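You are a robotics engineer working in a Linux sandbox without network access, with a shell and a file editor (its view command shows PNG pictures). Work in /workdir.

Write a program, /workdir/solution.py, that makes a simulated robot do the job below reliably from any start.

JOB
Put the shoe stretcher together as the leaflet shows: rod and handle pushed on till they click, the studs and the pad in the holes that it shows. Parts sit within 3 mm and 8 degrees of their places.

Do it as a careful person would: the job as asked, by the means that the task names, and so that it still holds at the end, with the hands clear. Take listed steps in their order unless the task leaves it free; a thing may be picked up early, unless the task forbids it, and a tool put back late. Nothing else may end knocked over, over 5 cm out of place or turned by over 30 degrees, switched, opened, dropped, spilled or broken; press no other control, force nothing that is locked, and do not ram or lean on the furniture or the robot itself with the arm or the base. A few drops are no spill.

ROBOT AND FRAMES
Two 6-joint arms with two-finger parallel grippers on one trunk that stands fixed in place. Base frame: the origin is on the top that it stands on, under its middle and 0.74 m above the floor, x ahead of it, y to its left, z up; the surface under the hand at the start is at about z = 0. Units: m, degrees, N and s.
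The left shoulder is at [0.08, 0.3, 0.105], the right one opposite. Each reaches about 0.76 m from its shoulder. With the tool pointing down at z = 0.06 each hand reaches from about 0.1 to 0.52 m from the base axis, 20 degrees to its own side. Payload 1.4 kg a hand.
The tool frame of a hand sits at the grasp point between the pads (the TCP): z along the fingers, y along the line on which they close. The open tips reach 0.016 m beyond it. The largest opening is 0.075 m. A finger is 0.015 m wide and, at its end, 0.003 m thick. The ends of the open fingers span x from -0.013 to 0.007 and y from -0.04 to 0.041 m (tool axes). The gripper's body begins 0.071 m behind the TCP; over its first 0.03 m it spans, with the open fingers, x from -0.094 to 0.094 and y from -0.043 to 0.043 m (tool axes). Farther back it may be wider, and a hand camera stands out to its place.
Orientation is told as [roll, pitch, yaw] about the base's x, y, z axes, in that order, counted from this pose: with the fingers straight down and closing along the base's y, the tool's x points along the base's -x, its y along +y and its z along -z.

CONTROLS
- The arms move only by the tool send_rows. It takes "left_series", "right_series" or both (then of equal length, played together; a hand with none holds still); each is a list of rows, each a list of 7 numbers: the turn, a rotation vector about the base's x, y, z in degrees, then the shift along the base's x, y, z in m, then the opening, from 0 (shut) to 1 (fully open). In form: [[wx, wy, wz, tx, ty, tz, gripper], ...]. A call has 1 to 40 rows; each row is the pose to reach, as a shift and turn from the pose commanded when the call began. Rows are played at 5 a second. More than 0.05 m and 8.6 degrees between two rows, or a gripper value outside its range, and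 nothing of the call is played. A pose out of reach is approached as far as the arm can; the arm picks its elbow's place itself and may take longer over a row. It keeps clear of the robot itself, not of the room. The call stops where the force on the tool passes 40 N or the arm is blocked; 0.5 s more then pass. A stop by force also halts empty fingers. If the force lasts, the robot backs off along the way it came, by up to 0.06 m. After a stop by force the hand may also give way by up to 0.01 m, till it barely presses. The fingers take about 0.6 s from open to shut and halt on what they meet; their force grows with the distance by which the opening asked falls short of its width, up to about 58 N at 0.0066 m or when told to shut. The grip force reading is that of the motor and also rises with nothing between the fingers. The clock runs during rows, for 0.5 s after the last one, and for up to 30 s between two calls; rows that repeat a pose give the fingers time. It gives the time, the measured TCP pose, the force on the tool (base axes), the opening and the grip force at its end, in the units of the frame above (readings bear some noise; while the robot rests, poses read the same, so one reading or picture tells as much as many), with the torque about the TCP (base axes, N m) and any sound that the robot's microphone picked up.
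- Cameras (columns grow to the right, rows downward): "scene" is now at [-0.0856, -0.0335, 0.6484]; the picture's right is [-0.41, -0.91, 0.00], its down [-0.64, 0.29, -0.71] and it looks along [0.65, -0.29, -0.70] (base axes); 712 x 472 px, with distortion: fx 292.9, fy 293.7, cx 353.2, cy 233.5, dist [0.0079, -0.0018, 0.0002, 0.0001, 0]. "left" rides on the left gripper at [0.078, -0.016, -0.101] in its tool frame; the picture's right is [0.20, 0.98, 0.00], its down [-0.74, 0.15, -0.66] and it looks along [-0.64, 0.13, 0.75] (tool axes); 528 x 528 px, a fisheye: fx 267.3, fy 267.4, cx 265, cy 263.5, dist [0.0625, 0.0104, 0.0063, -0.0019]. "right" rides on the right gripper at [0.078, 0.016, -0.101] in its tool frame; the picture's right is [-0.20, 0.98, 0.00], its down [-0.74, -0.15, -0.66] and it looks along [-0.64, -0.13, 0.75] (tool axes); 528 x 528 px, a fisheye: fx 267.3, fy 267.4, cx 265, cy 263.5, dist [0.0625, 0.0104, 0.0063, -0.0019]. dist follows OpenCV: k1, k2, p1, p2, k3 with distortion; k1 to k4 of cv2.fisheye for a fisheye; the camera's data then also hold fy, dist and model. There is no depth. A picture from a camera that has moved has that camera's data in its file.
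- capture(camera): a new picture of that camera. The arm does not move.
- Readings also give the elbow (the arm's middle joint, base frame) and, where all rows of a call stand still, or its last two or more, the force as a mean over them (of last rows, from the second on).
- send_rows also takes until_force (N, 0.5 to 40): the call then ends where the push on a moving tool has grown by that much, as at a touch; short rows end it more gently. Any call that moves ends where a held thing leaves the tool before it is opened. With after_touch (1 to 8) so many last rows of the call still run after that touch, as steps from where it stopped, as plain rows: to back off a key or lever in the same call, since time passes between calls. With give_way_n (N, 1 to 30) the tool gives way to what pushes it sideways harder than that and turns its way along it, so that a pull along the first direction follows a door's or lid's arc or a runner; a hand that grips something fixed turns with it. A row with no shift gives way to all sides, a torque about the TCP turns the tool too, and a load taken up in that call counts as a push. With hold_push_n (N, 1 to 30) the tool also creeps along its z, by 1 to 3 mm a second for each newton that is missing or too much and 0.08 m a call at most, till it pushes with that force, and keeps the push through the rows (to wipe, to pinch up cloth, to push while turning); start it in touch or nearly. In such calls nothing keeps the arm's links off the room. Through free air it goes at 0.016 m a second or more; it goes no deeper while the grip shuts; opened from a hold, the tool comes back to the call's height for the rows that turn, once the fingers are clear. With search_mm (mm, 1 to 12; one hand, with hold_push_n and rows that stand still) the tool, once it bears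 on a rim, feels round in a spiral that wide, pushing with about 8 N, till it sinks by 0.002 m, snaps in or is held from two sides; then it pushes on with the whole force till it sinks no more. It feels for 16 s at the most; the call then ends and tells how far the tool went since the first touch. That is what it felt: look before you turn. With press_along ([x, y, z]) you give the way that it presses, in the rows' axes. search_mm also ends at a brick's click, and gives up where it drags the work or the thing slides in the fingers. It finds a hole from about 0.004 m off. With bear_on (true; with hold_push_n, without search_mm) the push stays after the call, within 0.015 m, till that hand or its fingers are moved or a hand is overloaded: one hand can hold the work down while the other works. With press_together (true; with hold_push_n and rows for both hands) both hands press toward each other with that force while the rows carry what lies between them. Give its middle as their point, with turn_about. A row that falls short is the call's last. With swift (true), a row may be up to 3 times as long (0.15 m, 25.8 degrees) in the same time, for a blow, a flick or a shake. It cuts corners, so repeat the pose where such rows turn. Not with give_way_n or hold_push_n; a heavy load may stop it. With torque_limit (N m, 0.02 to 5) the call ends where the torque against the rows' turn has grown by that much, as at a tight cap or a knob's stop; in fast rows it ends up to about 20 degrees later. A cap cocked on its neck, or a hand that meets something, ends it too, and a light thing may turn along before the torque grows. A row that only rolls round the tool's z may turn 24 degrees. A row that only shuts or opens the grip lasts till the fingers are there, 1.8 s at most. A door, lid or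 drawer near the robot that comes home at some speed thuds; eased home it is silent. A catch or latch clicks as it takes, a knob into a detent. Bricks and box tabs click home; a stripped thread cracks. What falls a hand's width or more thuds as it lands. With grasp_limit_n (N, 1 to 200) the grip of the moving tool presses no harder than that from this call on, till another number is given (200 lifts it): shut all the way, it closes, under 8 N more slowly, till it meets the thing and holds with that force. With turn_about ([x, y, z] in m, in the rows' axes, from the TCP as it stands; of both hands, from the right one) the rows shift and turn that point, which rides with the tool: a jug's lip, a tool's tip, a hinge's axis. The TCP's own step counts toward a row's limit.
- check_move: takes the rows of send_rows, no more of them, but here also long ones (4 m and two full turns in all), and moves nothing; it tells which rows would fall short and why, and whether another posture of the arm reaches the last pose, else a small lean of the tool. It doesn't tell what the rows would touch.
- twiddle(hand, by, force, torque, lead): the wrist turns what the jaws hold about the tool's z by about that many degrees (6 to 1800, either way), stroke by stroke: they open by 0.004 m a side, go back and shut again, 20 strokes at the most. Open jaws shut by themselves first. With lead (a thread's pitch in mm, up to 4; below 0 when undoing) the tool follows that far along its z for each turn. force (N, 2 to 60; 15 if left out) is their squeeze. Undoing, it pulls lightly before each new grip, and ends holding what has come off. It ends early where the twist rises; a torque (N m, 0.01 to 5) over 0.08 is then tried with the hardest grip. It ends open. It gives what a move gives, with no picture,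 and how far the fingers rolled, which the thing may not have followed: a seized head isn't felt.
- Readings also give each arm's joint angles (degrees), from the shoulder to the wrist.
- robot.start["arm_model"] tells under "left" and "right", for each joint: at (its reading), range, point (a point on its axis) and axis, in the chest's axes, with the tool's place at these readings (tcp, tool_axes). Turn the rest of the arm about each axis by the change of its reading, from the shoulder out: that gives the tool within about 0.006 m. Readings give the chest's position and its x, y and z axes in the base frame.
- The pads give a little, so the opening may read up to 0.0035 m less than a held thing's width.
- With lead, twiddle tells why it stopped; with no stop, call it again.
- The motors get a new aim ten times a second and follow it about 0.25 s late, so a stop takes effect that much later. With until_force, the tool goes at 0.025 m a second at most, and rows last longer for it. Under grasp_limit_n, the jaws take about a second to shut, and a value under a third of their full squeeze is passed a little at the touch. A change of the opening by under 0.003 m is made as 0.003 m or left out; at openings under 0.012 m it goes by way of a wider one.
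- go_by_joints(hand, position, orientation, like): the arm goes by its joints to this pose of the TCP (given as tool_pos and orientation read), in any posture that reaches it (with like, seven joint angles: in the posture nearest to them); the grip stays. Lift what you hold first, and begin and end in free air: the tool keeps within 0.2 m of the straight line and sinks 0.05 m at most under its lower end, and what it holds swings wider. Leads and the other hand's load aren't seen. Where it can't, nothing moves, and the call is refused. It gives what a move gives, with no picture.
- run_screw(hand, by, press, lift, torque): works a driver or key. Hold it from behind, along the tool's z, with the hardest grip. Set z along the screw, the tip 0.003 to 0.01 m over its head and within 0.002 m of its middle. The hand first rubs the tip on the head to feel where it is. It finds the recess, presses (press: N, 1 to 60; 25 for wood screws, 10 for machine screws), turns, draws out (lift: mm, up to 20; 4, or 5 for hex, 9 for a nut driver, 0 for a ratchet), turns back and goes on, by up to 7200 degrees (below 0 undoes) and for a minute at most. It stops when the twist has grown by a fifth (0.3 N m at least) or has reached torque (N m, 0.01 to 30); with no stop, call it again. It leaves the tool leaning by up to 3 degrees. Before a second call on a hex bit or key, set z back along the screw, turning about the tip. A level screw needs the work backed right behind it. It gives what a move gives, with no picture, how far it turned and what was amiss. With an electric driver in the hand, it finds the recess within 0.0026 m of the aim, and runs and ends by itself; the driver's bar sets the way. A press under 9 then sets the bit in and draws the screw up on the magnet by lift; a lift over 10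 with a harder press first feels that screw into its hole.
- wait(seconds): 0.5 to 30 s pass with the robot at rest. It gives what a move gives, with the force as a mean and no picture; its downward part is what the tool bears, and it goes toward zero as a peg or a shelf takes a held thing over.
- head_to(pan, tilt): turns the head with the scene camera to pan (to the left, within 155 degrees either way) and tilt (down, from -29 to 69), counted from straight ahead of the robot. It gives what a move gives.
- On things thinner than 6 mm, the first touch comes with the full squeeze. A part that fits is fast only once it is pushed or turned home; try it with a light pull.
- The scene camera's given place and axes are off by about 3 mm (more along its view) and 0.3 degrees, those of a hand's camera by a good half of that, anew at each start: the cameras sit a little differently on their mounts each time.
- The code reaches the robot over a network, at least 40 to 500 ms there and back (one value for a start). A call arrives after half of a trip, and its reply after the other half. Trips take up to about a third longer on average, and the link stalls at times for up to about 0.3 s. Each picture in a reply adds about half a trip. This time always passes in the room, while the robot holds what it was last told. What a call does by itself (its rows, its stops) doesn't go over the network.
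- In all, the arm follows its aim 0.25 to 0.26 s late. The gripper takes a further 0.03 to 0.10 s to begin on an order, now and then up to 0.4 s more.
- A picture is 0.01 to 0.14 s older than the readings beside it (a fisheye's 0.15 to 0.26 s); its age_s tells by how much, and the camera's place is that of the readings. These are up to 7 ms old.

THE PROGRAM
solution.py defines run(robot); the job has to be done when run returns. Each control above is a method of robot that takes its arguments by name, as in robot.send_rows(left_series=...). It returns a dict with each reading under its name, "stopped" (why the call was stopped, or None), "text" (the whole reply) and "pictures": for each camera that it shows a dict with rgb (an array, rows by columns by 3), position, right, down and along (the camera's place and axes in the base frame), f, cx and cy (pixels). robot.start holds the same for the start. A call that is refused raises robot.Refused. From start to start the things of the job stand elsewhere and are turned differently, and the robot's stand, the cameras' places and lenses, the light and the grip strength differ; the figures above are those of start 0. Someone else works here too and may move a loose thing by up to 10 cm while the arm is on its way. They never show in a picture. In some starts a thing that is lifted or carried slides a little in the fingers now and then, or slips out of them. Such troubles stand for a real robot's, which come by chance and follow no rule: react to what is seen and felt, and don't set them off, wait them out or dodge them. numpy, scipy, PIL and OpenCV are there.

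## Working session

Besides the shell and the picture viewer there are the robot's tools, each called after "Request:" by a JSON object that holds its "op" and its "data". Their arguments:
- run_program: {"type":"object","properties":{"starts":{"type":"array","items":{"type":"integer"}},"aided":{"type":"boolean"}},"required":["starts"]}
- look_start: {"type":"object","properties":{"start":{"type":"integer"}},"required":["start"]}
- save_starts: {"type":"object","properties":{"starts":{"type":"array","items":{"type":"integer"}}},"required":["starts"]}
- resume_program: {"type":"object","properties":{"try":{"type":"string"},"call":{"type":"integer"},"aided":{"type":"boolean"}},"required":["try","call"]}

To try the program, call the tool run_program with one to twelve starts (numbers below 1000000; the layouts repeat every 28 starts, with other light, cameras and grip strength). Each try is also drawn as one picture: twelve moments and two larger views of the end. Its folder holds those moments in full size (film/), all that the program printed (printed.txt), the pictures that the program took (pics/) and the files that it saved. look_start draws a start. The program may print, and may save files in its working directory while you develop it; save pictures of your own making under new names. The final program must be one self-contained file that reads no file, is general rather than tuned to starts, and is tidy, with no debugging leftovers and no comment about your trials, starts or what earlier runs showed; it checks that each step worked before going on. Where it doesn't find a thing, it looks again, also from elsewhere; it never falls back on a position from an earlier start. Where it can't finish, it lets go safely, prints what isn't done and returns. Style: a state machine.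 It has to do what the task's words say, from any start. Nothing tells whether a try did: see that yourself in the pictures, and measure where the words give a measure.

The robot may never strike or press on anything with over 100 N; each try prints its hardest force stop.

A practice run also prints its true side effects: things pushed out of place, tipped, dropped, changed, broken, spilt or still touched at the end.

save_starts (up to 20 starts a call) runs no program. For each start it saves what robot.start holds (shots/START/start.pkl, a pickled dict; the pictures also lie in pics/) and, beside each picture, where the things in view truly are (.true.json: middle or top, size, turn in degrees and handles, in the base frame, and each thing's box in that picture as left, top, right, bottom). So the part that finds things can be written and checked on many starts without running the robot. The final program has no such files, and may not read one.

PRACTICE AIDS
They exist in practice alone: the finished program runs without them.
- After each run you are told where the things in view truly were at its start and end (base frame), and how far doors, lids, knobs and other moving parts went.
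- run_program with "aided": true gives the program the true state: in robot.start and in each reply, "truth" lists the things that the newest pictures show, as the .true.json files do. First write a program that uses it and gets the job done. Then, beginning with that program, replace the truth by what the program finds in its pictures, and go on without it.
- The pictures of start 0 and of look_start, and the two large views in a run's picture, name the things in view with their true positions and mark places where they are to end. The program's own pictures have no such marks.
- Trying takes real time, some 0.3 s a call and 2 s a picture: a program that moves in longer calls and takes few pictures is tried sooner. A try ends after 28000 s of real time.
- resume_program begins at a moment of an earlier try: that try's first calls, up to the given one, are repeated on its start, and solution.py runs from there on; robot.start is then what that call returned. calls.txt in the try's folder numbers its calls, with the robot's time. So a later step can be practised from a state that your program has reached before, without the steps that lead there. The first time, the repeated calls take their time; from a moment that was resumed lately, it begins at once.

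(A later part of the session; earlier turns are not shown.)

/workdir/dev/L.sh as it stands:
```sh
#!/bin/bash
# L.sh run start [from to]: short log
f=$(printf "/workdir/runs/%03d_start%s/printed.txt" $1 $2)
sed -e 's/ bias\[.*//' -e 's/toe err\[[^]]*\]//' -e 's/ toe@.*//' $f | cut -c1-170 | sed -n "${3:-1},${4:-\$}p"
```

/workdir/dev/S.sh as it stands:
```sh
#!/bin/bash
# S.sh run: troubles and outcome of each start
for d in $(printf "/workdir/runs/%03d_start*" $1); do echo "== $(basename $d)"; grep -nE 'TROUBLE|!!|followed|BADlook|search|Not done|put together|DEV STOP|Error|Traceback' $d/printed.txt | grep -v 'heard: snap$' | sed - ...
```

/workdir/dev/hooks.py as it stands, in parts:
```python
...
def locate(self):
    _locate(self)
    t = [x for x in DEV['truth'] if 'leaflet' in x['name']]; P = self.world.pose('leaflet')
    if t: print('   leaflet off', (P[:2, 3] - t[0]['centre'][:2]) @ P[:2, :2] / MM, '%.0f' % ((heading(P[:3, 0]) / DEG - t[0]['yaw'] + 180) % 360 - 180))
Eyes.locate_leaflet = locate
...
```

Request:
{"op": "run_program", "data": {"starts": [4,7,20,25,13,1], "aided": true}}

```text
start 4: the program ran to its end; ended at 211 s after 102 calls; force stops 0; side effects: ss toe is still touched; picture: runs/025_start4/film.png
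truly, at the start (base frame, m): stretcher toe block middle [0.356, 0.09, 0.031], turned 172.0 degrees; length spacer middle [0.635, -0.049, 0.035], turned 0.0 degrees; stretcher heel block middle [0.724, 0.117, 0.032], turned -45.0 degrees; bunion stud middle [0.24, -0.07, 0.032], turned 0.0 degrees; bunion stud middle [0.288, -0.07, 0.032], turned 0.0 degrees; bunion stud middle [0.336, -0.07, 0.032], turned 0.0 degrees; instep pad middle [0.265, -0.01, 0.032], turned 0.0 degrees; stretcher rod middle [0.485, -0.049, 0.033], turned -90.0 degrees; stretcher handle middle [0.739, -0.025, 0.034], turned 174.0 degrees; shoe stretcher leaflet middle [0.438, 0.337, 0.133], turned -2.0 degrees; parts rack middle [0.5, -0.04, 0.021], turned 0.0 degrees; shoe stretcher project board middle [0.5, 0.05, 0.005], turned 0.0 degrees
truly, at the end (base frame, m): stretcher toe block middle [0.262, 0.089, 0.031], turned 169.0 degrees; length spacer middle [0.541, -0.045, 0.035], turned 1.0 degrees; stretcher heel block middle [0.627, 0.122, 0.032], turned -44.0 degrees; bunion stud middle [0.146, -0.073, 0.032], turned 1.0 degrees; bunion stud middle [0.194, -0.073, 0.032], turned 1.0 degrees; bunion stud middle [0.242, -0.072, 0.032], turned 1.0 degrees; instep pad middle [0.17, -0.013, 0.032], turned 1.0 degrees; stretcher rod middle [0.391, 0.085, 0.031], turned 98.0 degrees; shoe stretcher project board middle [0.404, 0.051, 0.005], turned 1.0 degrees; parts rack middle [0.405, -0.039, 0.021], turned 1.0 degrees; shoe stretcher leaflet middle [0.438, 0.337, 0.133], turned -2.0 degrees
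0.5 -2. 0. ] off[25.4 -0.7 -1.3] tilt[0.4 0.1] toe@[-66.8 39.7] -0.8 bias[-0. -0.4 -0.3 -0.2 -0.3 0. ]
  look 30 [88] r toe 0.69/70 rod 0.67/152 | rod err[-0.5 0.1 -1.4] toe err[-0.3 -1.8 0. ] off[26.9 0.5 2.4] tilt[0.3 0.2] toe@[-66.6 39.6] -1.0 bias[-0. -0.4 -0. -0.4 -0.3 0. ]
ENGAGE rod [call 88, 232 s, clock 190]
  look 31 [90] r rod 0.91/107 | rod err[0.2 -0.8 -1.1] toe err[-0.6 -1.5 0. ] off[9.9 -0.3 -1. ] tilt[-0.2 -0.1] toe@[-66.9 38.5] -1.4 bias[-0. -0.4 -0. -0.4 -0.3 0. ]
SEAT rod [call 90, 244 s, clock 196]
  look 32 [92] r rod 0.95/75 | rod err[0.2 -1. -1.3] toe err[-0.5 -1.2 0. ] off[1.8 -0.3 -1.5] tilt[0.3 0.1] toe@[-66.9 38. ] -1.9 bias[-0. -0.4 -0. -0.4 -0.3 0. ]
   exert r 6deg [-5.5  0.3 -0.2] F [ 0.8 -4.5 -3.3] l 4deg [ 1.  -0.6  0.4] F [-4.5  0.4  6.2]
   [94] send_rows !! left hand out of reach, approached as far as the arm can: row 2 (row 2: the arm would meet the other arm; short by 0.007 m and 2.0 degrees)
  TROUBLE a move ended early: out of reach
RECOVER rod [call 94, 258 s, clock 203]
SEAT rod [call 94, 258 s, clock 203]
   [95] send_rows !! left hand out of reach, approached as far as the arm can: row 1 (row 1: the arm would meet the other arm; short by 0.021 m and 4.0 degrees)
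  TROUBLE a move ended early: out of reach
RECOVER rod [call 95, 259 s, clock 204]
LET_GO rod [call 95, 259 s, clock 204]
   [96] send_rows !! stopped in row 2 (left hand): the held thing left the tool; the commanded pose is now the measured one
CHECK rod [call 98, 266 s, clock 208]
  look 33 [99] r rod 0.98/92 | rod err[0.2 -1.2 2. ] toe err[-0.3 -1. 0. ] off[2.7 -0.1 -0. ] tilt[-0.1 -0. ] toe@[-64.8 37. ] -2.8 bias[-0. -0.4 -0. -0.4 -0.3 0. ]
  TROUBLE the rod has not gone home
RECOVER rod [call 99, 267 s, clock 208]
   [100] send_rows !! right hand out of reach, approached as far as the arm can: row 1 (row 1: the arm would meet the other arm; short by 0.008 m and 0.0 degrees)
  TROUBLE a move ended early: out of reach
RECOVER rod [call 100, 268 s, clock 209]
   [101] send_rows !! right hand out of reach, approached as far as the arm can: row 1 (row 1: the arm would meet the other arm; short by 0.012 m and 0.0 degrees)
  TROUBLE a move ended early: out of reach
RECOVER rod [call 101, 270 s, clock 210]
   [102] send_rows !! right hand out of reach, approached as far as the arm can: row 1 (row 1: the arm would meet the other arm; short by 0.011 m and 0.0 degrees)
  TROUBLE a move ended early: out of reach
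RECOVER rod [call 102, 271 s, clock 211]
DEV STOP

start 7: the program ran to its end; ended at 293 s after 126 calls; force stops 0; side effects: ss rod is still touched; picture: runs/025_start7/film.png
truly, at the start (base frame, m): stretcher toe block middle [0.349, 0.075, 0.031], turned 165.0 degrees; length spacer middle [0.611, -0.095, 0.035], turned -7.0 degrees; stretcher heel block middle [0.781, 0.065, 0.032], turned -136.0 degrees; bunion stud middle [0.216, -0.071, 0.032], turned -7.0 degrees; bunion stud middle [0.263, -0.077, 0.032], turned -7.0 degrees; bunion stud middle [0.311, -0.082, 0.032], turned -7.0 degrees; instep pad middle [0.247, -0.014, 0.032], turned -7.0 degrees; stretcher rod middle [0.462, -0.079, 0.033], turned -97.0 degrees; stretcher handle middle [0.716, -0.083, 0.034], turned 167.0 degrees; shoe stretcher leaflet middle [0.539, 0.339, 0.133], turned 2.0 degrees; parts rack middle [0.477, -0.071, 0.021], turned -7.0 degrees; shoe stretcher project board middle [0.488, 0.019, 0.005], turned -7.0 degrees
truly, at the end (base frame, m): stretcher toe block middle [0.299, 0.073, 0.033], turned -6.0 degrees; length spacer middle [0.524, -0.079, 0.035], turned -5.0 degrees; stretcher heel block middle [0.69, 0.085, 0.032], turned -135.0 degrees; bunion stud middle [0.129, -0.065, 0.032], turned -5.0 degrees; bunion stud middle [0.177, -0.069, 0.032], turned -5.0 degrees; bunion stud middle [0.224, -0.073, 0.032], turned -5.0 degrees; instep pad middle [0.159, -0.007, 0.032], turned -5.0 degrees; stretcher rod middle [0.434, 0.059, 0.041], turned 68.0 degrees; stretcher handle middle [0.63, -0.065, 0.034], turned 109.0 degrees; shoe stretcher project board middle [0.398, 0.032, 0.005], turned -5.0 degrees; parts rack middle [0.39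, -0.058, 0.021], turned -5.0 degrees; shoe stretcher leaflet middle [0.539, 0.339, 0.133], turned 2.0 degrees
3.3 0.6 0.2] toe err[4.8 1.8 -0. ] off[-6.4 -0.2 -0.8] tilt[1.4 -0.9] toe@[-55.8 33.4] -1.6 bias[-0.1 0.2 0.2 -2.6 1.8 -0.7]
  look 37 [111] r rod 0.97/35 spacer 0.74/31 | rod err[-2.8 0.7 0.1] toe err[4.7 1.8 -0. ] off[-5.9 -0.3 -0.8] tilt[1.5 -0.9] toe@[-55.9 33.4] -1.5 bias[-0.1 0.2 0.2 -2.6 1.8 -0.7]
  look 38 [113] r rack 0.27/12 toe 0.57/77 rod 1.00/19 spacer 0.54/26 | rod err[-2.3 0.8 -0. ] toe err[4.6 1.8 -0. ] off[-5.2 -0.3 -0.8] tilt[1.5 -1. ] toe@[-56.1 33.4] -1.5 bias[-0.1 0.2 0.3 -2.8 1.7 -0.8]
  look 39 [115] r rack 0.24/13 toe 0.68/84 rod 1.00/16 | rod err[-2.1 0.8 -0.1] toe err[4.5 1.7 -0. ] off[-4.9 -0.4 -0.8] tilt[1.5 -1. ] toe@[-56.2 33.4] -1.5 bias[-0.1 0.2 0.2 -2.8 1.7 -0.8]
   closed 6.4 for 8.0
SEAT rod [call 116, 336 s, clock 279]
   exert l 3deg [-2.4  3.8 -3.7] F [-0.1 -2.8 10.3]
   exert r 4deg [-5.5  2.5 -1.2] F [ 4.4 -0.4  0.2] l 2deg [ 1.3 -0.8  0.4] F [-4.7  1.1  9.4]
   exert r 7deg [-6.8  4.2 -0.4] F [5.7 1.5 1.6] l 4deg [ 2.6 -2.3 -0. ] F [-5.4  0.1  7.3]
   exert r 9deg [-2.5  0.1 -0.2] F [7.5 0.4 1.6] l 6deg [ 0.9 -0.6  0.2] F [-8.  -2.4  9.2]
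   exert r 11deg [-1.5  0.1 -0.4] F [10.3  1.2  1.2] l 7deg [ 0.2 -0.4  0. ] F [-11.   -2.   10.4]
   exert r 13deg [-1.9  0.6  0.2] F [12.3  0.2  1.7] l 9deg [ 0.4 -0.2 -0.2] F [-13.2  -1.   13.1]
   [123] send_rows !! right hand out of reach, approached as far as the arm can: row 2 (row 2: the arm would meet the other arm; short by 0.009 m and 2.0 degrees)
  TROUBLE a move ended early: out of reach
RECOVER rod [call 123, 354 s, clock 288]
CHOOSE rod [call 123, 354 s, clock 288]
PLAN rod [call 123, 354 s, clock 288]
   plan cost 2.8
      right c 0.0 g 0.0 [100.   0.   0.] tilt 37 q [54 35 80 38 28 53] at [-100.3   38.5] yaw 2
      right c 0.8 g 0.0 [100.   0.   0.] tilt 40 q [53 40 73 44 35 53] at [-76.8  33.9] yaw -1
MAKE_ROOM rod [call 123, 354 s, clock 288]
LINE_UP rod [call 123, 354 s, clock 288]
   [124] send_rows !! stopped in row 6 (left hand): the held thing left the tool; the commanded pose is now the measured one
  look 40 [126] r rack 0.42/35 rod 0.00/156 spacer 0.74/38 LOST['rod'] | rod err[-3. 0.4 1.9] toe err[-26. 2.3 -2. ] off[31.8 -1.8 10.6] tilt[1. -0.6] toe@[-56.3 33.4] -1.5 bias[-0.1 0.2 0.2 -2.8 1.7 -0.8]
  TROUBLE the rod is not where it was
RECOVER rod [call 126, 364 s, clock 292]
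CHOOSE rod [call 126, 364 s, clock 292]
PLAN rod [call 126, 364 s, clock 292]
   plan cost inf
  TROUBLE the rod is out of reach
RECOVER rod [call 126, 365 s, clock 292]
DEV STOP

start 20: the program ran to its end; ended at 162 s after 70 calls; force stops 0; side effects: ss rod is still touched; picture: runs/025_start20/film.png
truly, at the start (base frame, m): stretcher toe block middle [0.256, 0.09, 0.031], turned 173.0 degrees; length spacer middle [0.535, -0.049, 0.035], turned 0.0 degrees; stretcher heel block middle [0.684, 0.166, 0.032], turned 76.0 degrees; bunion stud middle [0.14, -0.07, 0.032], turned 0.0 degrees; bunion stud middle [0.188, -0.07, 0.032], turned 0.0 degrees; bunion stud middle [0.236, -0.07, 0.032], turned 0.0 degrees; instep pad middle [0.165, -0.01, 0.032], turned 0.0 degrees; stretcher rod middle [0.385, -0.049, 0.033], turned -90.0 degrees; stretcher handle middle [0.639, -0.025, 0.034], turned -179.0 degrees; shoe stretcher leaflet middle [0.402, 0.342, 0.133], turned -2.0 degrees; shoe stretcher project board middle [0.4, 0.05, 0.005], turned 0.0 degrees; parts rack middle [0.4, -0.04, 0.021], turned 0.0 degrees
truly, at the end (base frame, m): stretcher toe block middle [0.273, 0.084, 0.034], turned -24.0 degrees; length spacer middle [0.535, -0.049, 0.035], turned 0.0 degrees; stretcher heel block middle [0.684, 0.166, 0.032], turned 76.0 degrees; bunion stud middle [0.14, -0.07, 0.032], turned 0.0 degrees; bunion stud middle [0.188, -0.07, 0.032], turned 0.0 degrees; bunion stud middle [0.236, -0.07, 0.032], turned 0.0 degrees; instep pad middle [0.165, -0.01, 0.032], turned 0.0 degrees; stretcher rod middle [0.4, 0.08, 0.04], turned 82.0 degrees; shoe stretcher project board middle [0.4, 0.05, 0.005], turned 0.0 degrees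; parts rack middle [0.4, -0.04, 0.021], turned 0.0 degrees; shoe stretcher leaflet middle [0.402, 0.342, 0.133], turned -2.0 degrees
.5 39.1] -0.8 bias[-0. -0.3 -0.4 -0.1 -0.3 -0.1]
SEAT rod [call 58, 196 s, clock 141]
  look 26 [60] r rod 0.92/76 | rod err[7.7 0.9 -1.4] toe err[7.3 0.2 -0. ] off[1.6 -0. -1.6] tilt[0.2 0.1] toe@[-68. 38.6] -1.2 bias[-0. -0.3 -0.4 -0.1 -0.3 -0.1]
   exert r 6deg [-3.6 -0.2  0. ] F [ 6.8  0.6 -1.6] l 4deg [ 1.7 -0.3  0.1] F [-5.2  0.8  5.2]
   exert r 9deg [-4.4 -0.1 -0.6] F [ 7.9  1.7 -1.8] l 6deg [-3.2 -0.5 -0.1] F [-7.2 -0.1  7.4]
   exert r 12deg [-1.5 -0.3  0.1] F [ 8.7 -1.2 -1.8] l 8deg [ 0.9 -0.5  0.2] F [-10.  -1.   7.]
   exert r 14deg [-1.  -0.3 -0.4] F [12.9 -0.8 -0.7] l 11deg [ 0.4 -0.4 -0.1] F [-12.8  -1.4   8.7]
   exert r 17deg [-1.6 -0.3 -0.3] F [17.5  1.9 -1.1] l 13deg [ 0.4 -0.2 -0.4] F [-16.3  -0.9   9.3]
   exert r 20deg [-1.4 -0.3 -0.4] F [17.2 -2.4 -1.3] l 15deg [ 0.5 -0.3 -0.1] F [-19.1   0.1  11.5]
   [67] send_rows !! heard: snap | stopped in row 3 (left hand): the arm was blocked (hand on something outside); the commanded pose is now the measured one
  TROUBLE a move ended early: stopped in row 3 (left hand): the arm was blocked (hand on something outside); the commanded pose is now the measured one
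RECOVER rod [call 67, 225 s, clock 155]
CHOOSE rod [call 67, 225 s, clock 155]
PLAN rod [call 67, 225 s, clock 155]
   plan cost 3.9
      right c 0.0 g 0.0 [80.  0.  0.] tilt 31 q [ 41  39  78  38 -14  45] at [-87.5  41.8] yaw -1
      right c 2.9 g 0.0 [80.  0.  0.] tilt 32 q [ 40  38  78  38 -15  45] at [-88.6  39. ] yaw -1
MAKE_ROOM rod [call 67, 225 s, clock 155]
LINE_UP rod [call 67, 225 s, clock 155]
  look 27 [70] r toe 0.32/20 rod 0.39/142 LOST['rod'] | rod err[9. 0.4 0.8] toe err[-9.2 5.7 -3. ] off[18.5 -9.1 12. ] tilt[2. -3.4] toe@[-68.3 38.5] -1.3 bias[-0. -0.3 -0.4 -0.1 -0.3 -0.1]
  TROUBLE the rod is not where it was
RECOVER rod [call 70, 237 s, clock 162]
CHOOSE rod [call 70, 237 s, clock 162]
PLAN rod [call 70, 237 s, clock 162]
   plan cost inf
  TROUBLE the rod is out of reach
RECOVER rod [call 70, 238 s, clock 162]
CHOOSE rod [call 70, 238 s, clock 162]
PLAN rod [call 70, 238 s, clock 162]
   plan cost inf
  TROUBLE the rod is out of reach
RECOVER rod [call 70, 239 s, clock 162]
CHOOSE rod [call 70, 239 s, clock 162]
PLAN rod [call 70, 239 s, clock 162]
   plan cost inf
  TROUBLE the rod is out of reach
RECOVER rod [call 70, 240 s, clock 162]
CHOOSE rod [call 70, 240 s, clock 162]
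PLAN rod [call 70, 240 s, clock 162]
   plan cost inf
  TROUBLE the rod is out of reach
RECOVER rod [call 70, 241 s, clock 162]
DEV STOP

start 25: the program ran to its end; ended at 159 s after 64 calls; force stops 0; side effects: none; picture: runs/025_start25/film.png
truly, at the start (base frame, m): stretcher toe block middle [0.256, 0.09, 0.031], turned 172.0 degrees; length spacer middle [0.535, -0.049, 0.035], turned 0.0 degrees; stretcher heel block middle [0.687, 0.126, 0.032], turned 128.0 degrees; bunion stud middle [0.14, -0.07, 0.032], turned 0.0 degrees; bunion stud middle [0.188, -0.07, 0.032], turned 0.0 degrees; bunion stud middle [0.236, -0.07, 0.032], turned 0.0 degrees; instep pad middle [0.165, -0.01, 0.032], turned 0.0 degrees; stretcher rod middle [0.385, -0.049, 0.033], turned -90.0 degrees; stretcher handle middle [0.639, -0.025, 0.034], turned 174.0 degrees; shoe stretcher leaflet middle [0.407, 0.344, 0.133], turned -1.0 degrees; shoe stretcher project board middle [0.4, 0.05, 0.005], turned 0.0 degrees; parts rack middle [0.4, -0.04, 0.021], turned 0.0 degrees
truly, at the end (base frame, m): stretcher toe block middle [0.261, 0.09, 0.031], turned 177.0 degrees; length spacer middle [0.535, -0.049, 0.035], turned 0.0 degrees; stretcher heel block middle [0.687, 0.126, 0.032], turned 128.0 degrees; bunion stud middle [0.14, -0.07, 0.032], turned 0.0 degrees; bunion stud middle [0.188, -0.07, 0.032], turned 0.0 degrees; bunion stud middle [0.236, -0.07, 0.032], turned 0.0 degrees; instep pad middle [0.165, -0.01, 0.032], turned 0.0 degrees; stretcher rod middle [0.39, 0.086, 0.031], turned 99.0 degrees; shoe stretcher project board middle [0.4, 0.05, 0.005], turned 0.0 degrees; parts rack middle [0.4, -0.04, 0.021], turned 0.0 degrees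; shoe stretcher leaflet middle [0.407, 0.344, 0.133], turned -1.0 degrees
rod err[10.9 -0.4 -2.1] toe err[10.1 -1.6 0. ] off[27.9 -0.4 -0.7] tilt[0.1 -0.4] toe@[-66.8 39.9] 0.0 bias[0. -0.2 -0.3 -0.2 -0.4 0.1]
ENGAGE rod [call 49, 162 s, clock 132]
  look 23 [51] r rod 0.92/113 LOST['heel'] | rod err[9.4 -0.5 -1.6] toe err[8.6 -2.2 0. ] off[10.8 -0.4 -0.8] tilt[0.4 -0.7] toe@[-68.2 38.9] -0.3 bias[0. -0.2 -0.3 -0.2 -0.4 0.1]
SEAT rod [call 51, 173 s, clock 138]
  look 24 [53] r rod 0.86/77 LOST['heel'] | rod err[10.1 -0.1 -1.9] toe err[9.5 -1.6 0. ] off[1.8 -0.1 -1.7] tilt[0.3 -0.2] toe@[-68.5 38.5] -0.9 bias[0. -0.2 -0.3 -0.2 -0.4 0.1]
   exert r 6deg [-3.8  0.  -0.4] F [ 6.  -0.6 -2.2] l 4deg [ 1.6 -0.3  0.1] F [-4.7  1.   6.4]
   exert r 9deg [-1.8 -1.4 -0.4] F [ 7.4 -0.2 -2. ] l 6deg [ 0.5 -0.2  0. ] F [-6.1 -0.4  6.8]
   [56] send_rows !! left hand out of reach, approached as far as the arm can: row 2 (row 2: the arm would meet the other arm; short by 0.005 m and 1.0 degrees)
  TROUBLE a move ended early: out of reach
RECOVER rod [call 56, 192 s, clock 148]
SEAT rod [call 56, 192 s, clock 148]
   [57] send_rows !! left hand out of reach, approached as far as the arm can: row 1 (row 1: the arm would meet the other arm; short by 0.021 m and 4.0 degrees)
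  TROUBLE a move ended early: out of reach
RECOVER rod [call 57, 194 s, clock 149]
LET_GO rod [call 57, 194 s, clock 149]
   [58] send_rows !! stopped in row 2 (left hand): the held thing left the tool; the commanded pose is now the measured one
CHECK rod [call 60, 201 s, clock 155]
  look 25 [61] r board 0.71/156 rod 0.96/79 LOST['heel'] | rod err[9.4 -1.8 1.8] toe err[9.3 -1.3 0. ] off[2.3 -0.2 -0.1] tilt[-0.2 -0.1] toe@[-63.7 37.5] -1.9 bias[0. -0.2 -0.3 -0.2 -0.4 0.1]
  TROUBLE the rod has not gone home
RECOVER rod [call 61, 203 s, clock 155]
   [62] send_rows !! right hand out of reach, approached as far as the arm can: row 1 (row 1: the arm would meet the other arm; short by 0.008 m and 0.0 degrees)
  TROUBLE a move ended early: out of reach
RECOVER rod [call 62, 204 s, clock 157]
   [63] send_rows !! right hand out of reach, approached as far as the arm can: row 1 (row 1: the arm would meet the other arm; short by 0.011 m and 0.0 degrees)
  TROUBLE a move ended early: out of reach
RECOVER rod [call 63, 204 s, clock 158]
   [64] send_rows !! right hand out of reach, approached as far as the arm can: row 1 (row 1: the arm would meet the other arm; short by 0.011 m and 0.0 degrees)
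  TROUBLE a move ended early: out of reach
RECOVER rod [call 64, 205 s, clock 159]
DEV STOP

start 13: the program ran to its end; ended at 954 s after 486 calls; force stops 0; side effects: none; picture: runs/025_start13/film.png
truly, at the start (base frame, m): stretcher toe block middle [0.32, -0.121, 0.031], turned 125.0 degrees; length spacer middle [0.41, -0.42, 0.035], turned -47.0 degrees; stretcher heel block middle [0.633, -0.398, 0.032], turned -93.0 degrees; bunion stud middle [0.124, -0.147, 0.032], turned -47.0 degrees; bunion stud middle [0.157, -0.182, 0.032], turned -47.0 degrees; bunion stud middle [0.19, -0.217, 0.032], turned -47.0 degrees; instep pad middle [0.185, -0.124, 0.032], turned -47.0 degrees; stretcher rod middle [0.307, -0.311, 0.033], turned -137.0 degrees; stretcher handle middle [0.499, -0.479, 0.034], turned 127.0 degrees; shoe stretcher project board middle [0.39, -0.254, 0.005], turned -47.0 degrees; parts rack middle [0.324, -0.315, 0.021], turned -47.0 degrees; shoe stretcher leaflet middle [0.597, -0.044, 0.133], turned -46.0 degrees
truly, at the end (base frame, m): stretcher toe block middle [0.316, -0.118, 0.031], turned 132.0 degrees; length spacer middle [0.385, -0.193, 0.032], turned -47.0 degrees; stretcher heel block middle [0.419, -0.229, 0.032], turned -47.0 degrees; bunion stud middle [0.334, -0.113, 0.043], turned -18.0 degrees; bunion stud middle [0.293, -0.118, 0.039], turned -123.0 degrees; bunion stud middle [0.301, -0.076, 0.036], turned -138.0 degrees; instep pad middle [0.34, -0.145, 0.049], turned -3.0 degrees; stretcher rod middle [0.402, -0.211, 0.033], turned 43.0 degrees; stretcher handle middle [0.449, -0.262, 0.033], turned -142.0 degrees; shoe stretcher project board middle [0.39, -0.254, 0.005],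 turned -47.0 degrees; parts rack middle [0.324, -0.316, 0.021], turned -47.0 degrees; shoe stretcher leaflet middle [0.597, -0.044, 0.133], turned -46.0 degrees
0. 0.] toe@[-73.9 38.6] -1.3 bias[-0. 0. -0.1 -0.1 0.1 0. ]
  look 181 [457] l | handle err[-3.8 2. 0. ] toe err[-2.6 2.1 0. ] off[2.6 -0. 0. ] tilt[-0. 0.] toe@[-73.9 38.6] -1.3 bias[-0. 0. -0.1 -0.1 0.1 0. ]
  look 182 [459] l heel 0.33/12 | handle err[-3.8 2. 0. ] toe err[-2.6 2.1 0. ] off[2.6 -0. 0. ] tilt[-0. 0.] toe@[-74. 38.6] -1.3 bias[-0. 0. -0.1 -0.1 0.1 0. ]
  look 183 [461] l | handle err[-3.8 2. 0. ] toe err[-2.6 2.1 0. ] off[2.6 -0. 0. ] tilt[-0. 0.] toe@[-74. 38.6] -1.3 bias[-0. 0. -0.1 -0.1 0.1 0. ]
  look 184 [464] l | handle err[-3.9 2.7 0. ] toe err[-2.6 2. 0. ] off[2.6 -0. 0. ] tilt[-0. 0.] toe@[-74. 38.7] -1.1 bias[-0. 0. -0.1 -0.1 0.1 0. ]
TAKE handle [call 464, 1099 s, clock 915]
  look 185 [467] r heel 0.74/80 handle 0.97/62 | handle err[-3.6 2.7 0. ] toe err[-2.4 2. 0. ] off[2.6 -0. 0. ] tilt[-0. 0.] toe@[-73.8 38.8] -1.1 bias[-0. 0. -0.1 -0.1 0.1 0. ]
  look 186 [469] r handle 1.00/56 | handle err[-3.4 2.6 -0. ] toe err[-2.1 2. 0. ] off[2.6 0. -0. ] tilt[-0. -0.] toe@[-73.5 38.8] -1.1 bias[0. -0.2 0. -0.1 0.1 -0. ]
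  look 187 [471] r handle 1.00/59 | handle err[-3.3 2.7 -0. ] toe err[-2.1 2. 0. ] off[2.5 0. -0. ] tilt[-0. -0.] toe@[-73.4 38.8] -1.1 bias[0. 0. -0.1 -0. 0. -0.1]
  look 188 [473] r handle 1.00/57 | handle err[-3.2 2.7 -0. ] toe err[-2. 2. 0.] off[2.6 0.1 -0. ] tilt[-0. -0.] toe@[-73.3 38.8] -1.1 bias[-0. 0. -0. 0. -0. -0.1]
   closed 52.8 for 53.6
SEAT handle [call 474, 1115 s, clock 936]
   exert l 7deg [-5.7  1.6 -5.1] F [0.7 0.5 8.1]
   exert l 0deg [ 3.  -1.2  2.8] F [-0.9  0.2 -0.1]
  look 189 [477] r handle 1.00/46 | handle err[-2.6 2.6 -0.2] toe err[-2.3 1.8 0. ] off[2.7 -0.9 -0.1] tilt[-0.4 -0.1] toe@[-72.9 39.2] -0.1 bias[-0. 0. -0. 0. -0. -0.1]
LET_GO handle [call 477, 1120 s, clock 939]
CHECK handle [call 479, 1123 s, clock 943]
  look 190 [480] r handle 0.98/57 | handle err[-4.6 2.6 0.7] toe err[-2.2 2.7 0. ] off[0.6 -0.3 0.6] tilt[-0.1 0.3] toe@[-72.7 39.4] -0.6 bias[-0. 0. -0. 0. -0. -0.1]
CHOOSE handle [call 480, 1124 s, clock 943]
INSPECT toe [call 480, 1124 s, clock 943]
  look 191 [484] l toe 1.00/123
  look 192 [486] r toe 0.85/85
  TROUBLE a part has left its seat
   final {'rod': [-0.0001, -0.0002, -0.0001], 'spacer': [0.0023, -0.0001, -0.0009], 'heel': [0.002, 0.0, 0.0008], 'handle': [0.0026, -0.0004, 0.0006], 'stud1': [0.0007, -0.0002, -0.0], 'stud2': [0.0004, -0.0003, -0.0002], 'stud3': [0.0007, 0.0001, 0.0002], 'pad': [0.001, -0.0003, -0.0]}
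RECOVER toe [call 486, 1133 s, clock 954]
DEV STOP

start 1: the program ran to its end; ended at 1035 s after 462 calls; force stops 0; side effects: none; picture: runs/025_start1/film.png
truly, at the start (base frame, m): stretcher toe block middle [0.366, -0.036, 0.031], turned 121.0 degrees; length spacer middle [0.437, -0.339, 0.035], turned -50.0 degrees; stretcher heel block middle [0.635, -0.334, 0.032], turned 152.0 degrees; bunion stud middle [0.168, -0.048, 0.032], turned -50.0 degrees; bunion stud middle [0.199, -0.085, 0.032], turned -50.0 degrees; bunion stud middle [0.23, -0.122, 0.032], turned -50.0 degrees; instep pad middle [0.231, -0.029, 0.032], turned -50.0 degrees; stretcher rod middle [0.341, -0.224, 0.033], turned -140.0 degrees; stretcher handle middle [0.521, -0.404, 0.034], turned 124.0 degrees; parts rack middle [0.357, -0.229, 0.021], turned -50.0 degrees; shoe stretcher project board middle [0.427, -0.172, 0.005], turned -50.0 degrees; shoe stretcher leaflet middle [0.662, 0.027, 0.133], turned -46.0 degrees
truly, at the end (base frame, m): stretcher toe block middle [0.36, -0.033, 0.031], turned 126.0 degrees; length spacer middle [0.422, -0.115, 0.032], turned -53.0 degrees; stretcher heel block middle [0.45, -0.153, 0.032], turned -53.0 degrees; bunion stud middle [0.379, -0.03, 0.043], turned -83.0 degrees; bunion stud middle [0.337, -0.031, 0.039], turned -157.0 degrees; bunion stud middle [0.349, 0.01, 0.036], turned 141.0 degrees; instep pad middle [0.382, -0.062, 0.049], turned 172.0 degrees; stretcher rod middle [0.436, -0.135, 0.033], turned 38.0 degrees; stretcher handle middle [0.478, -0.19, 0.033], turned -147.0 degrees; parts rack middle [0.357, -0.23, 0.021], turned -50.0 degrees; shoe stretcher project board middle [0.427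, -0.172, 0.005], turned -50.0 degrees; shoe stretcher leaflet middle [0.662, 0.027, 0.133], turned -46.0 degrees
-2.7 bias[-0.1 -0.1 0.2 -0. -0.1 0. ]
  look 170 [430] l | handle err[-2.7 -0.9 0. ] toe err[-2.3 -1.7 -0. ] off[3. 0. 0.] tilt[-0. 0.] toe@[-73.6 33.4] -2.7 bias[-0.1 -0.1 0.2 -0. -0.1 0. ]
  look 171 [432] l heel 0.70/10 stud2 0.64/25 | handle err[-2.7 -0.9 0. ] toe err[-2.3 -1.7 -0. ] off[3. 0. 0.] tilt[-0. 0.] toe@[-73.6 33.4] -2.7 bias[-0.1 -0.1 0.2 -0. -0.1 0. ]
  look 172 [435] l stud2 0.68/28 | handle err[-2.7 -0.6 0. ] toe err[-2.3 -1.9 -0. ] off[3. 0. 0.] tilt[-0. 0.] toe@[-73.6 33.4] -2.5 bias[-0.1 -0.1 0.2 -0. -0.1 0. ]
TAKE handle [call 435, 1266 s, clock 981]
  look 173 [438] r handle 1.00/76 | handle err[-3.5 -1. -0. ] toe err[-2.2 -1.9 -0. ] off[2.8 0.1 -0. ] tilt[0. -0.] toe@[-73.5 33.5] -2.4 bias[-0.1 -0.1 0.2 -0. -0.1 0. ]
  look 174 [440] r handle 1.00/85 | handle err[-3.4 -1. -0.1] toe err[-2.2 -1.8 -0. ] off[2.7 0.1 -0. ] tilt[0. -0.] toe@[-73.5 33.6] -2.5 bias[-0.2 -0.2 0.2 -0.1 -0.1 -0. ]
  look 175 [442] r handle 1.00/91 | handle err[-3.4 -1. -0.1] toe err[-2.1 -1.8 -0. ] off[2.7 0.1 -0.1] tilt[0. -0.1] toe@[-73.4 33.6] -2.5 bias[-0.1 -0.2 -0. 0. -0. 0.1]
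  look 176 [444] r handle 1.00/98 | handle err[-3.4 -0.9 -0.1] toe err[-2.1 -1.7 -0. ] off[2.7 0.2 -0.1] tilt[0. -0.1] toe@[-73.4 33.6] -2.5 bias[-0. -0.1 0. -0. -0.1 0. ]
   closed 52.7 for 53.6
SEAT handle [call 445, 1285 s, clock 1005]
   exert l 7deg [-6.7 -1.8 -6.1] F [-0.7 -0.3  8.6]
   exert l 0deg [2.5 0.5 2.8] F [ 0.8  0.6 -0.8]
  look 177 [448] r handle 1.00/79 | handle err[-3.1 -0.5 -0.5] toe err[-2.6 -1.5 -0. ] off[2.8 0. -0.4] tilt[-0.1 -0.4] toe@[-73.8 33.7] -2.6 bias[-0. -0.1 0. -0. -0.1 0. ]
LET_GO handle [call 448, 1292 s, clock 1009]
CHECK handle [call 450, 1295 s, clock 1013]
  look 178 [451] r handle 1.00/84 | handle err[-3.8 -0.5 0.7] toe err[-1.3 -1.7 -0. ] off[0.9 0.1 0.6] tilt[-0. 0.3] toe@[-72.6 33.4] -2.6 bias[-0. -0.1 0. -0. -0.1 0. ]
CHOOSE handle [call 451, 1296 s, clock 1013]
INSPECT toe [call 451, 1296 s, clock 1013]
  look 179 [455] l board 0.67/122 toe 1.00/132
  look 180 [458] r toe 0.85/110
  look 181 [460] l toe 1.00/135 heel 0.74/35
  look 182 [462] r toe 0.90/122 spacer 0.66/41
  TROUBLE a part has left its seat
   final {'rod': [-0.0018, 0.0001, -0.0], 'spacer': [0.0005, 0.0003, -0.0009], 'heel': [0.0005, 0.0005, 0.0006], 'handle': [0.003, -0.0001, 0.0002], 'stud1': [0.0006, 0.0003, 0.0004], 'stud2': [0.0004, 0.0003, -0.0002], 'stud3': [0.0007, 0.0002, 0.0004], 'pad': [0.001, 0.0002, -0.0]}
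RECOVER toe [call 462, 1314 s, clock 1034]
DEV STOP
```

```bash
cd /workdir; for s in 25/13 25/1 23/17; do r=${s%/*}; t=${s#*/}; echo "== $s"; dev/L.sh $r $t | awk '/^SEAT handle/{c++} c==1{print} /^CHOOSE handle/&&c{exit}' | cut -c1-150; done; dev/S.sh 25 130 12 | tail -32
```

```text
== 25/13
SEAT handle [call 186, 611 s, clock 386]
  look 79 [188] r handle 1.00/46 | handle err[-2.3 2.6 -0.6]  off[4.7 -1. -0.8] tilt[-1. 0.8]
   exert r 5deg [-3.6 -1.1 -0.2] F [ 6.2 -0.3 -0.8] l 3deg [ 1.  -0.   0.8] F [-5.3 -0.6  8.9]
   exert r 8deg [-1.5 -0.3  0.1] F [ 7.   0.1 -1.8] l 2deg [ 0.5 -0.1  0.4] F [-7.3  1.2  9.2]
   exert r 10deg [-1.4 -0.2 -0.2] F [10.9 -1.1 -0.6] l 5deg [ 0.4  0.  -0.1] F [-9.1  0.6  9.9]
   exert r 13deg [-1.2 -0.3 -0.1] F [14.1 -0.6 -0.2] l 7deg [0.3 0.2 0. ] F [-12.    0.3  10.9]
   [193] send_rows !! heard: snap
   exert r 16deg [-2.1 -0.2 -0. ] F [15.8  0.5 -0.9] l 9deg [ 0.3  0.  -0.1] F [-15.2   0.5  11.1]
   exert l 0deg [-1.8 -0.9  1.4] F [ 1.2 -0.8  0.6] r 0deg [6.9 0.7 0.7] F [-0.1 -0.5 -1.5]
  look 80 [195] r spacer 0.42/33 handle 1.00/45 | handle err[-2.5 2.7 -0.3]  off[2.3 -1.1 -0.3] tilt[-0.4 0.1]
LET_GO handle [call 195, 639 s, clock 399]
CHECK handle [call 197, 645 s, clock 403]
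  look 81 [198] r spacer 0.48/27 handle 0.98/58 | handle err[-4. 2.7 0.3]  off[0.3 -0.1 0.3] tilt[-0.1 0.1]
CHOOSE handle [call 198, 646 s, clock 403]
== 25/1
SEAT handle [call 202, 713 s, clock 447]
  look 82 [204] r | handle err[-3.6 -0.8 -0.5]  off[5.1 -0. 0.3] tilt[-0. 0.8]
   exert r 6deg [-3.5  0.2 -0.8] F [ 6.6  2.1 -0.3] l 2deg [1.1 0.3 0.8] F [-4.2 -0.4  8.8]
   exert r 8deg [-1.7 -1.3 -0.7] F [ 8.1 -2.2 -1.2] l 4deg [ 0.6 -0.1  0.3] F [-8.  -0.3  7.9]
   exert r 11deg [-1.3  0.  -0. ] F [10.9  0.1 -0.2] l 6deg [0.5 0.3 0.4] F [-11.2  -1.6   8.5]
   exert r 14deg [-1.3 -0.   0.3] F [13.7 -0.8 -0.7] l 9deg [ 0.4 -0.1 -0.1] F [-14.2  -0.7  11.1]
   exert r 17deg [-1.6 -0.9 -0.4] F [17.1  1.5 -0.5] l 11deg [ 0.4 -0.  -0.2] F [-16.1  -0.9  11.3]
   [210] send_rows !! heard: snap
   exert r 20deg [-2.2  0.7 -0.5] F [18.5 -0.9 -0.6] l 13deg [ 0.3  0.1 -0. ] F [-17.2  -0.4  15.3]
   exert l 0deg [-1.8 -0.5  1. ] F [-1.5  0.7  1.3] r 0deg [ 8.5 -0.2  1.6] F [ 0.9 -0.8 -0.8]
  look 83 [212] r spacer 0.52/61 | handle err[-2.9 -0.5 0.2]  off[2.2 -0.4 0.2] tilt[0.1 0. ]
LET_GO handle [call 212, 746 s, clock 464]
CHECK handle [call 214, 752 s, clock 468]
  look 84 [215] r spacer 0.67/52 handle 0.82/38 | handle err[-5.4 -1.2 0.4]  off[0.2 -0.1 0.4] tilt[-0. 0.2]
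CHOOSE handle [call 215, 754 s, clock 468]
== 23/17
SEAT handle [call 150, 464 s, clock 312]
  look 64 [152] r spacer 0.62/26 handle 1.00/85 | handle err[-2.4 -0.2 0.2]  off[4.7 1.3 -0. ] tilt[0.1 0.9]
   exert r 5deg [-2.5 -2.   0.5] F [6.  0.4 0. ] l 3deg [ 2.2 -2.1  0.8] F [-3.3 -0.5  8.2]
   exert r 8deg [-1.  -0.4 -0.4] F [8.2 0.9 0.7] l 3deg [0.5 0.  0.6] F [-6.4 -0.5  8.4]
   exert r 11deg [-1.  -1.1  0. ] F [11.7  1.2 -0.3] l 4deg [ 0.5 -0.2  0.1] F [-10.3  -2.5   8.4]
   exert r 14deg [-1.1 -0.5  0. ] F [14.5  1.4 -0.1] l 5deg [ 0.6 -0.2 -0.1] F [-11.7  -2.4  11.9]
   exert r 16deg [-1.2 -0.7 -0.3] F [18.4  0.6  0.6] l 7deg [ 0.5 -0.5 -0. ] F [-13.7  -2.   12.7]
   exert r 19deg [-1.4 -1.6  0.1] F [20.2 -0.3 -1.2] l 8deg [ 0.6  0.  -0.2] F [-16.8  -1.8  14.4]
   [159] send_rows !! heard: snap
   exert r 22deg [-1.6 -0.1  0.1] F [22.  -0.3  0.3] l 10deg [ 0.5 -0.4 -0.1] F [-18.9  -1.9  15.9]
   exert l 0deg [-4.3  3.2  1.5] F [-1.6 -2.1  0.8] r 0deg [ 6.9  3.5 -0.1] F [ 1.   1.  -0.1]
  look 65 [161] r handle 1.00/82 | handle err[-2.5 0.1 0.3]  off[1.4 -0.2 0.3] tilt[0.9 -0.1]
LET_GO handle [call 161, 495 s, clock 329]
   [162] send_rows !! stopped in row 2 (left hand): the held thing left the tool; the commanded pose is now the measured one
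CHECK handle [call 164, 501 s, clock 334]
  look 66 [165] r handle 1.00/87 | handle err[-3.1 0.5 0.7]  off[1.2 -0. 0.6] tilt[-0. 0.3]
CHOOSE handle [call 165, 502 s, clock 334]
60:   [62] send_rows !! right hand out of reach, approached as far as the arm can: row 1 (row 1: the arm would meet the other arm;
61:  TROUBLE a move ended early: out of reach
63:   [63] send_rows !! right hand out of reach, approached as far as the arm can: row 1 (row 1: the arm would meet the other arm;
DEV STOP
== 025_start4
14:  search heel True err[0.4 -0.5 0.5] 7 [16] l | rod err[1.8 -1.1 -0.3] 
69:   [94] send_rows !! left hand out of reach, approached as far as the arm can: row 2 (row 2: the arm would meet the other arm; 
70:  TROUBLE a move ended early: out of reach
73:   [95] send_rows !! left hand out of reach, approached as far as the arm can: row 1 (row 1: the arm would meet the other arm; 
74:  TROUBLE a move ended early: out of reach
77:   [96] send_rows !! stopped in row 2 (left hand): the held thing left the tool; the commanded pose is now the measured one
80:  TROUBLE the rod has not gone home
82:   [100] send_rows !! right hand out of reach, approached as far as the arm can: row 1 (row 1: the arm would meet the other arm
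83:  TROUBLE a move ended early: out of reach
85:   [101] send_rows !! right hand out of reach, approached as far as the arm can: row 1 (row 1: the arm would meet the other arm
86:  TROUBLE a move ended early: out of reach
88:   [102] send_rows !! right hand out of reach, approached as far as the arm can: row 1 (row 1: the arm would meet the other arm
DEV STOP
== 025_start7
14:  search heel False 7 [16] l spacer 0.57/21 LOST['heel'] | rod err[3. 2.2 -0.1] 
16:  search heel False 9 [18] l LOST['heel'] | rod err[3.3 1.8 -0.1] 
18:  search heel True err[5.4 1. -0.1] 11 [20] l | rod err[3.6 1.8 -0.1] 
78:   [98] send_rows !! right hand out of reach, approached as far as the arm can: row 2 (row 2: the arm would meet the other arm;
79:  TROUBLE a move ended early: out of reach
82:   [99] send_rows !! left hand out of reach, approached as far as the arm can: row 1 (row 1: the arm would meet the other arm; 
83:  TROUBLE a move ended early: out of reach
86:   [100] send_rows !! stopped in row 1 (left hand): the held thing left the tool; the commanded pose is now the measured one
88:   followed toe [ 0.   0.   0.3 10.4 -1.1 -0. ]
90:  TROUBLE the rod has not gone home
112:   [123] send_rows !! right hand out of reach, approached as far as the arm can: row 2 (row 2: the arm would meet the other ar
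113:  TROUBLE a move ended early: out of reach
DEV STOP
```

```bash
cd /workdir && dev/L.sh 25 7 1 60 | cut -c1-150; grep -h 'leaflet off' runs/025_*/printed.txt | tr -d '\n' | sed 's/leaflet off//g'
```

```text
SURVEY None [call 0, 0 s, clock 0]
  look 1 [2] s board 0.59/115 handle 0.73/22 LOST['heel']
   leaflet off [-36.4  -0.1] -18
  look 2 [4] r LOST['heel']
   leaflet off [5.5 4.7] -0
  look 3 [8] l LOST['heel']
   leaflet off [7.6 3.7] -0
  look 4 [12] s board 0.61/115 LOST['heel']
   leaflet off [7.5 3.4] -0
CHOOSE rod [call 12, 24 s, clock 30]
FIND rod [call 12, 24 s, clock 30]
  look 5 [13] s board 0.60/115 rod 0.77/44 handle 0.73/22 LOST['heel'] | rod err[2.4 2.5 -0.1] 
  look 6 [16] l spacer 0.57/21 LOST['heel'] | rod err[3. 2.2 -0.1] 
  search heel False 7 [16] l spacer 0.57/21 LOST['heel'] | rod err[3. 2.2 -0.1] 
  look 8 [18] l LOST['heel'] | rod err[3.3 1.8 -0.1] 
  search heel False 9 [18] l LOST['heel'] | rod err[3.3 1.8 -0.1] 
  look 10 [20] l LOST['heel'] | rod err[3.6 1.9 -0.1] 
  search heel True err[5.4 1. -0.1] 11 [20] l | rod err[3.6 1.8 -0.1] 
CHOOSE rod [call 20, 71 s, clock 63]
DRAW_BOARD rod [call 20, 71 s, clock 63]
  look 12 [23] l left 0.00/34 | rod err[3.8 2. -0.1] 
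  look 13 [25] l left 0.00/17 | rod err[3.9 1.8 -0.1] 
  look 14 [29] r rod 0.56/110 right 0.03/34 | rod err[4.5 0.8 -0.2] 
  look 15 [31] r rod 0.67/127 right 0.14/35 | rod err[4.7 0.9 -0.2] 
   tips z 0.0031 0.0042   exert l 25deg [ -1.7 -13.2   0.4] F [ 4.9 22.8  0.2] r 22deg [-0.8 13.4  1.4] F [  4.5 -21.3   1.1]
   tips z 0.0029 0.0042   exert l 25deg [-0.5  0.1 -0.2] F [ 0.8 23.5 -0.6] r 23deg [-0.7  0.2 -0. ] F [  2.6 -22.1   1.3]
   tips z 0.0028 0.0043   exert l 25deg [-0.4 -0.  -0.1] F [ 5.5 23.1 -0.7] r 24deg [-0.5  0.2  0.1] F [  6.4 -22.2   0.3]
   tips z 0.0029 0.0042   exert l 25deg [-1.6  0.2  0.2] F [ 8.3 23.2 -0.1] r 25deg [-0.5 -0.2 -0.1] F [  8.7 -22.4   0.7]
   tips z 0.0025 0.0039   exert l 26deg [-7.4  0.8 -0.4] F [ 3.3 23.  -1.1] r 25deg [-5.9  0.7 -0.2] F [  8.1 -21.2   5.1]
   tips z 0.0029 0.0041   exert l 26deg [-7.5  0.4  0.4] F [ 9.3 22.9  0.8] r 25deg [-5.6  0.1  0.2] F [  9.7 -21.9   0.4]
   tips z 0.0029 0.0042   exert l 26deg [-6.5  0.3 -0. ] F [ 8.5 23.6  0.6] r 25deg [-6.1  0.7  0.1] F [  9.9 -22.1   1.2]
   tips z 0.0032 0.0039   exert l 26deg [-8.8  0.6  0.3] F [ 8.4 23.2  1.5] r 25deg [-7.9  0.  -0.3] F [  9.  -20.6   0.6]
   tips z 0.0031 0.004   exert l 26deg [-6.6  0.7 -0. ] F [11.4 22.9  0.7] r 25deg [-6.5 -0.   0.1] F [ 11.6 -19.8   0.1]
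   tips z 0.0029 0.0038   exert l 26deg [-5.7 -0.1 -0.2] F [ 8.3 23.9  0.6] r 25deg [-5.4  0.2 -0.2] F [  8.3 -21.9   0.3]
   tips z 0.0029 0.0042   exert l 26deg [-7.4 -0.  -0. ] F [ 7.8 24.8  2.2] r 25deg [-6.8 -0.2  0.4] F [ 10.9 -21.8   0.3]
   tips z 0.0029 0.0037   exert l 26deg [-6.8  0.1  0. ] F [ 6.7 23.2 -0.2] r 25deg [-6.4 -0.2 -0.5] F [  9.9 -21.5   1. ]
   tips z 0.0031 0.0039   exert l 26deg [-7.4  0.2  0.2] F [ 7.8 23.7  1. ] r 25deg [-6.9  0.1  0.2] F [  8.1 -20.7   0.2]
   tips z 0.0029 0.004   exert l 26deg [-7.9  0.3 -0.1] F [ 7.1 23.8  1.4] r 25deg [-7.7  0.1  0.1] F [ 10.2 -21.5   0.9]
   tips z 0.0031 0.0038   exert l 26deg [-7.7  0.1  0.2] F [ 8.5 25.5  0.9] r 25deg [-7.6  0.1 -0.2] F [ 10.4 -21.1   0.7]
   tips z 0.0031 0.0039   exert l 26deg [-7.   0.1 -0. ] F [ 7.9 24.6  0.8] r 25deg [-6.6  0.1  0. ] F [  9.5 -21.6   0.7]
   tips z 0.0031 0.0039   exert l 26deg [-6.7  0.9 -0. ] F [ 8.6 24.7  1.3] r 25deg [-7.3  0.3  0. ] F [  9.5 -21.7   0.6]
   tips z 0.0029 0.0029   exert l 0deg [ 2.7  5.2 -0.3] F [-0.6  1.2 -0.6] r 0deg [ 1.6 -6.5 -1. ] F [ 1.2 -1.1 -0.2]
  look 16 [55] s board 0.71/196 rod 0.94/50 spacer 0.56/16 handle 0.74/23 | rod err[5.4 0.3 -0.2] 
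  look 17 [56] l spacer 0.57/14 | rod err[5.4 0.3 -0.2] 
  look 18 [57] r rod 0.65/101 | rod err[5.5 0.4 -0.3] 
   drawn 91 [([0.398, 0.032, 0.005], -5.0)] [401.8  31.7]
CHOOSE rod [call 57, 154 s, clock 136]
PLAN rod [call 57, 154 s, clock 136]
   plan cost 1.4
      right c 0.1 g 0.0 [80.  0.  0.] tilt 20 q [38 23 95 47 15 42] at [-85.2 -99.4] yaw -0
      right c 1.3 g 0.0 [80.  0.  0.] tilt 25 q [47 36 78 42  8 54] at [-88.1  40.2] yaw 0
MAKE_ROOM rod [call 57, 155 s, clock 136]
  look 19 [61] l rod 0.72/25 | rod err[5.6 0.2 -0.3]  miss[85.5 -464.4 -229.8]
  look 20 [63] l rod 0.81/16 | rod err[5.7 0.2 -0.4]  miss[85.7 -464.4 -229.8]
  look 21 [65] l stud2 0.73/11 | rod err[5.8 0.2 -0.4]  miss[85.8 -464.4 -229.8]
  look 22 [67] l heel 0.65/31 | rod err[5.8 0.3 -0.4]  miss[85.9 -464.4 -229.7]
  look 23 [70] l heel 0.64/33 rod 0.88/24 | rod err[5.8 0.2 -0.5]  miss[86.1 -464.3 -229.6]
TAKE rod [call 70, 180 s, clock 172]
  look 24 [73] r rod 0.76/88 spacer 0.69/16 | rod err[5.8 0.2 -0.5]  miss[2. -0.5 -63.5]
  look 25 [75] r board 0.66/166 rod 0.77/101 | rod err[5.8 0.2 -0.5]  miss[-0.4 2. -35.6]
    [4.7 4.9] -0    [5.8 2.7] -0    [4.8 3. ] -0    [-11.9   3.4] -1    [-8.3  3.4] -1    [1.7 4.9] -1    [-51.4   4.1] 2    [-1.5  4.3] 2    [47.6  6.2] 2    [7.4 1.4] -0    [-44.7   2. ] 1    [44.6  2.2] 1    [44.9  2. ] 1    [20.9  2. ] 1    [ 0.3 -2.2] 0    [8.1 3. ] 0    [9.8 3.8] 0    [10.1 -1.1] 0    [-36.4  -0.1] -18    [5.5 4.7] -0    [7.6 3.7] -0    [7.5 3.4] -0
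```

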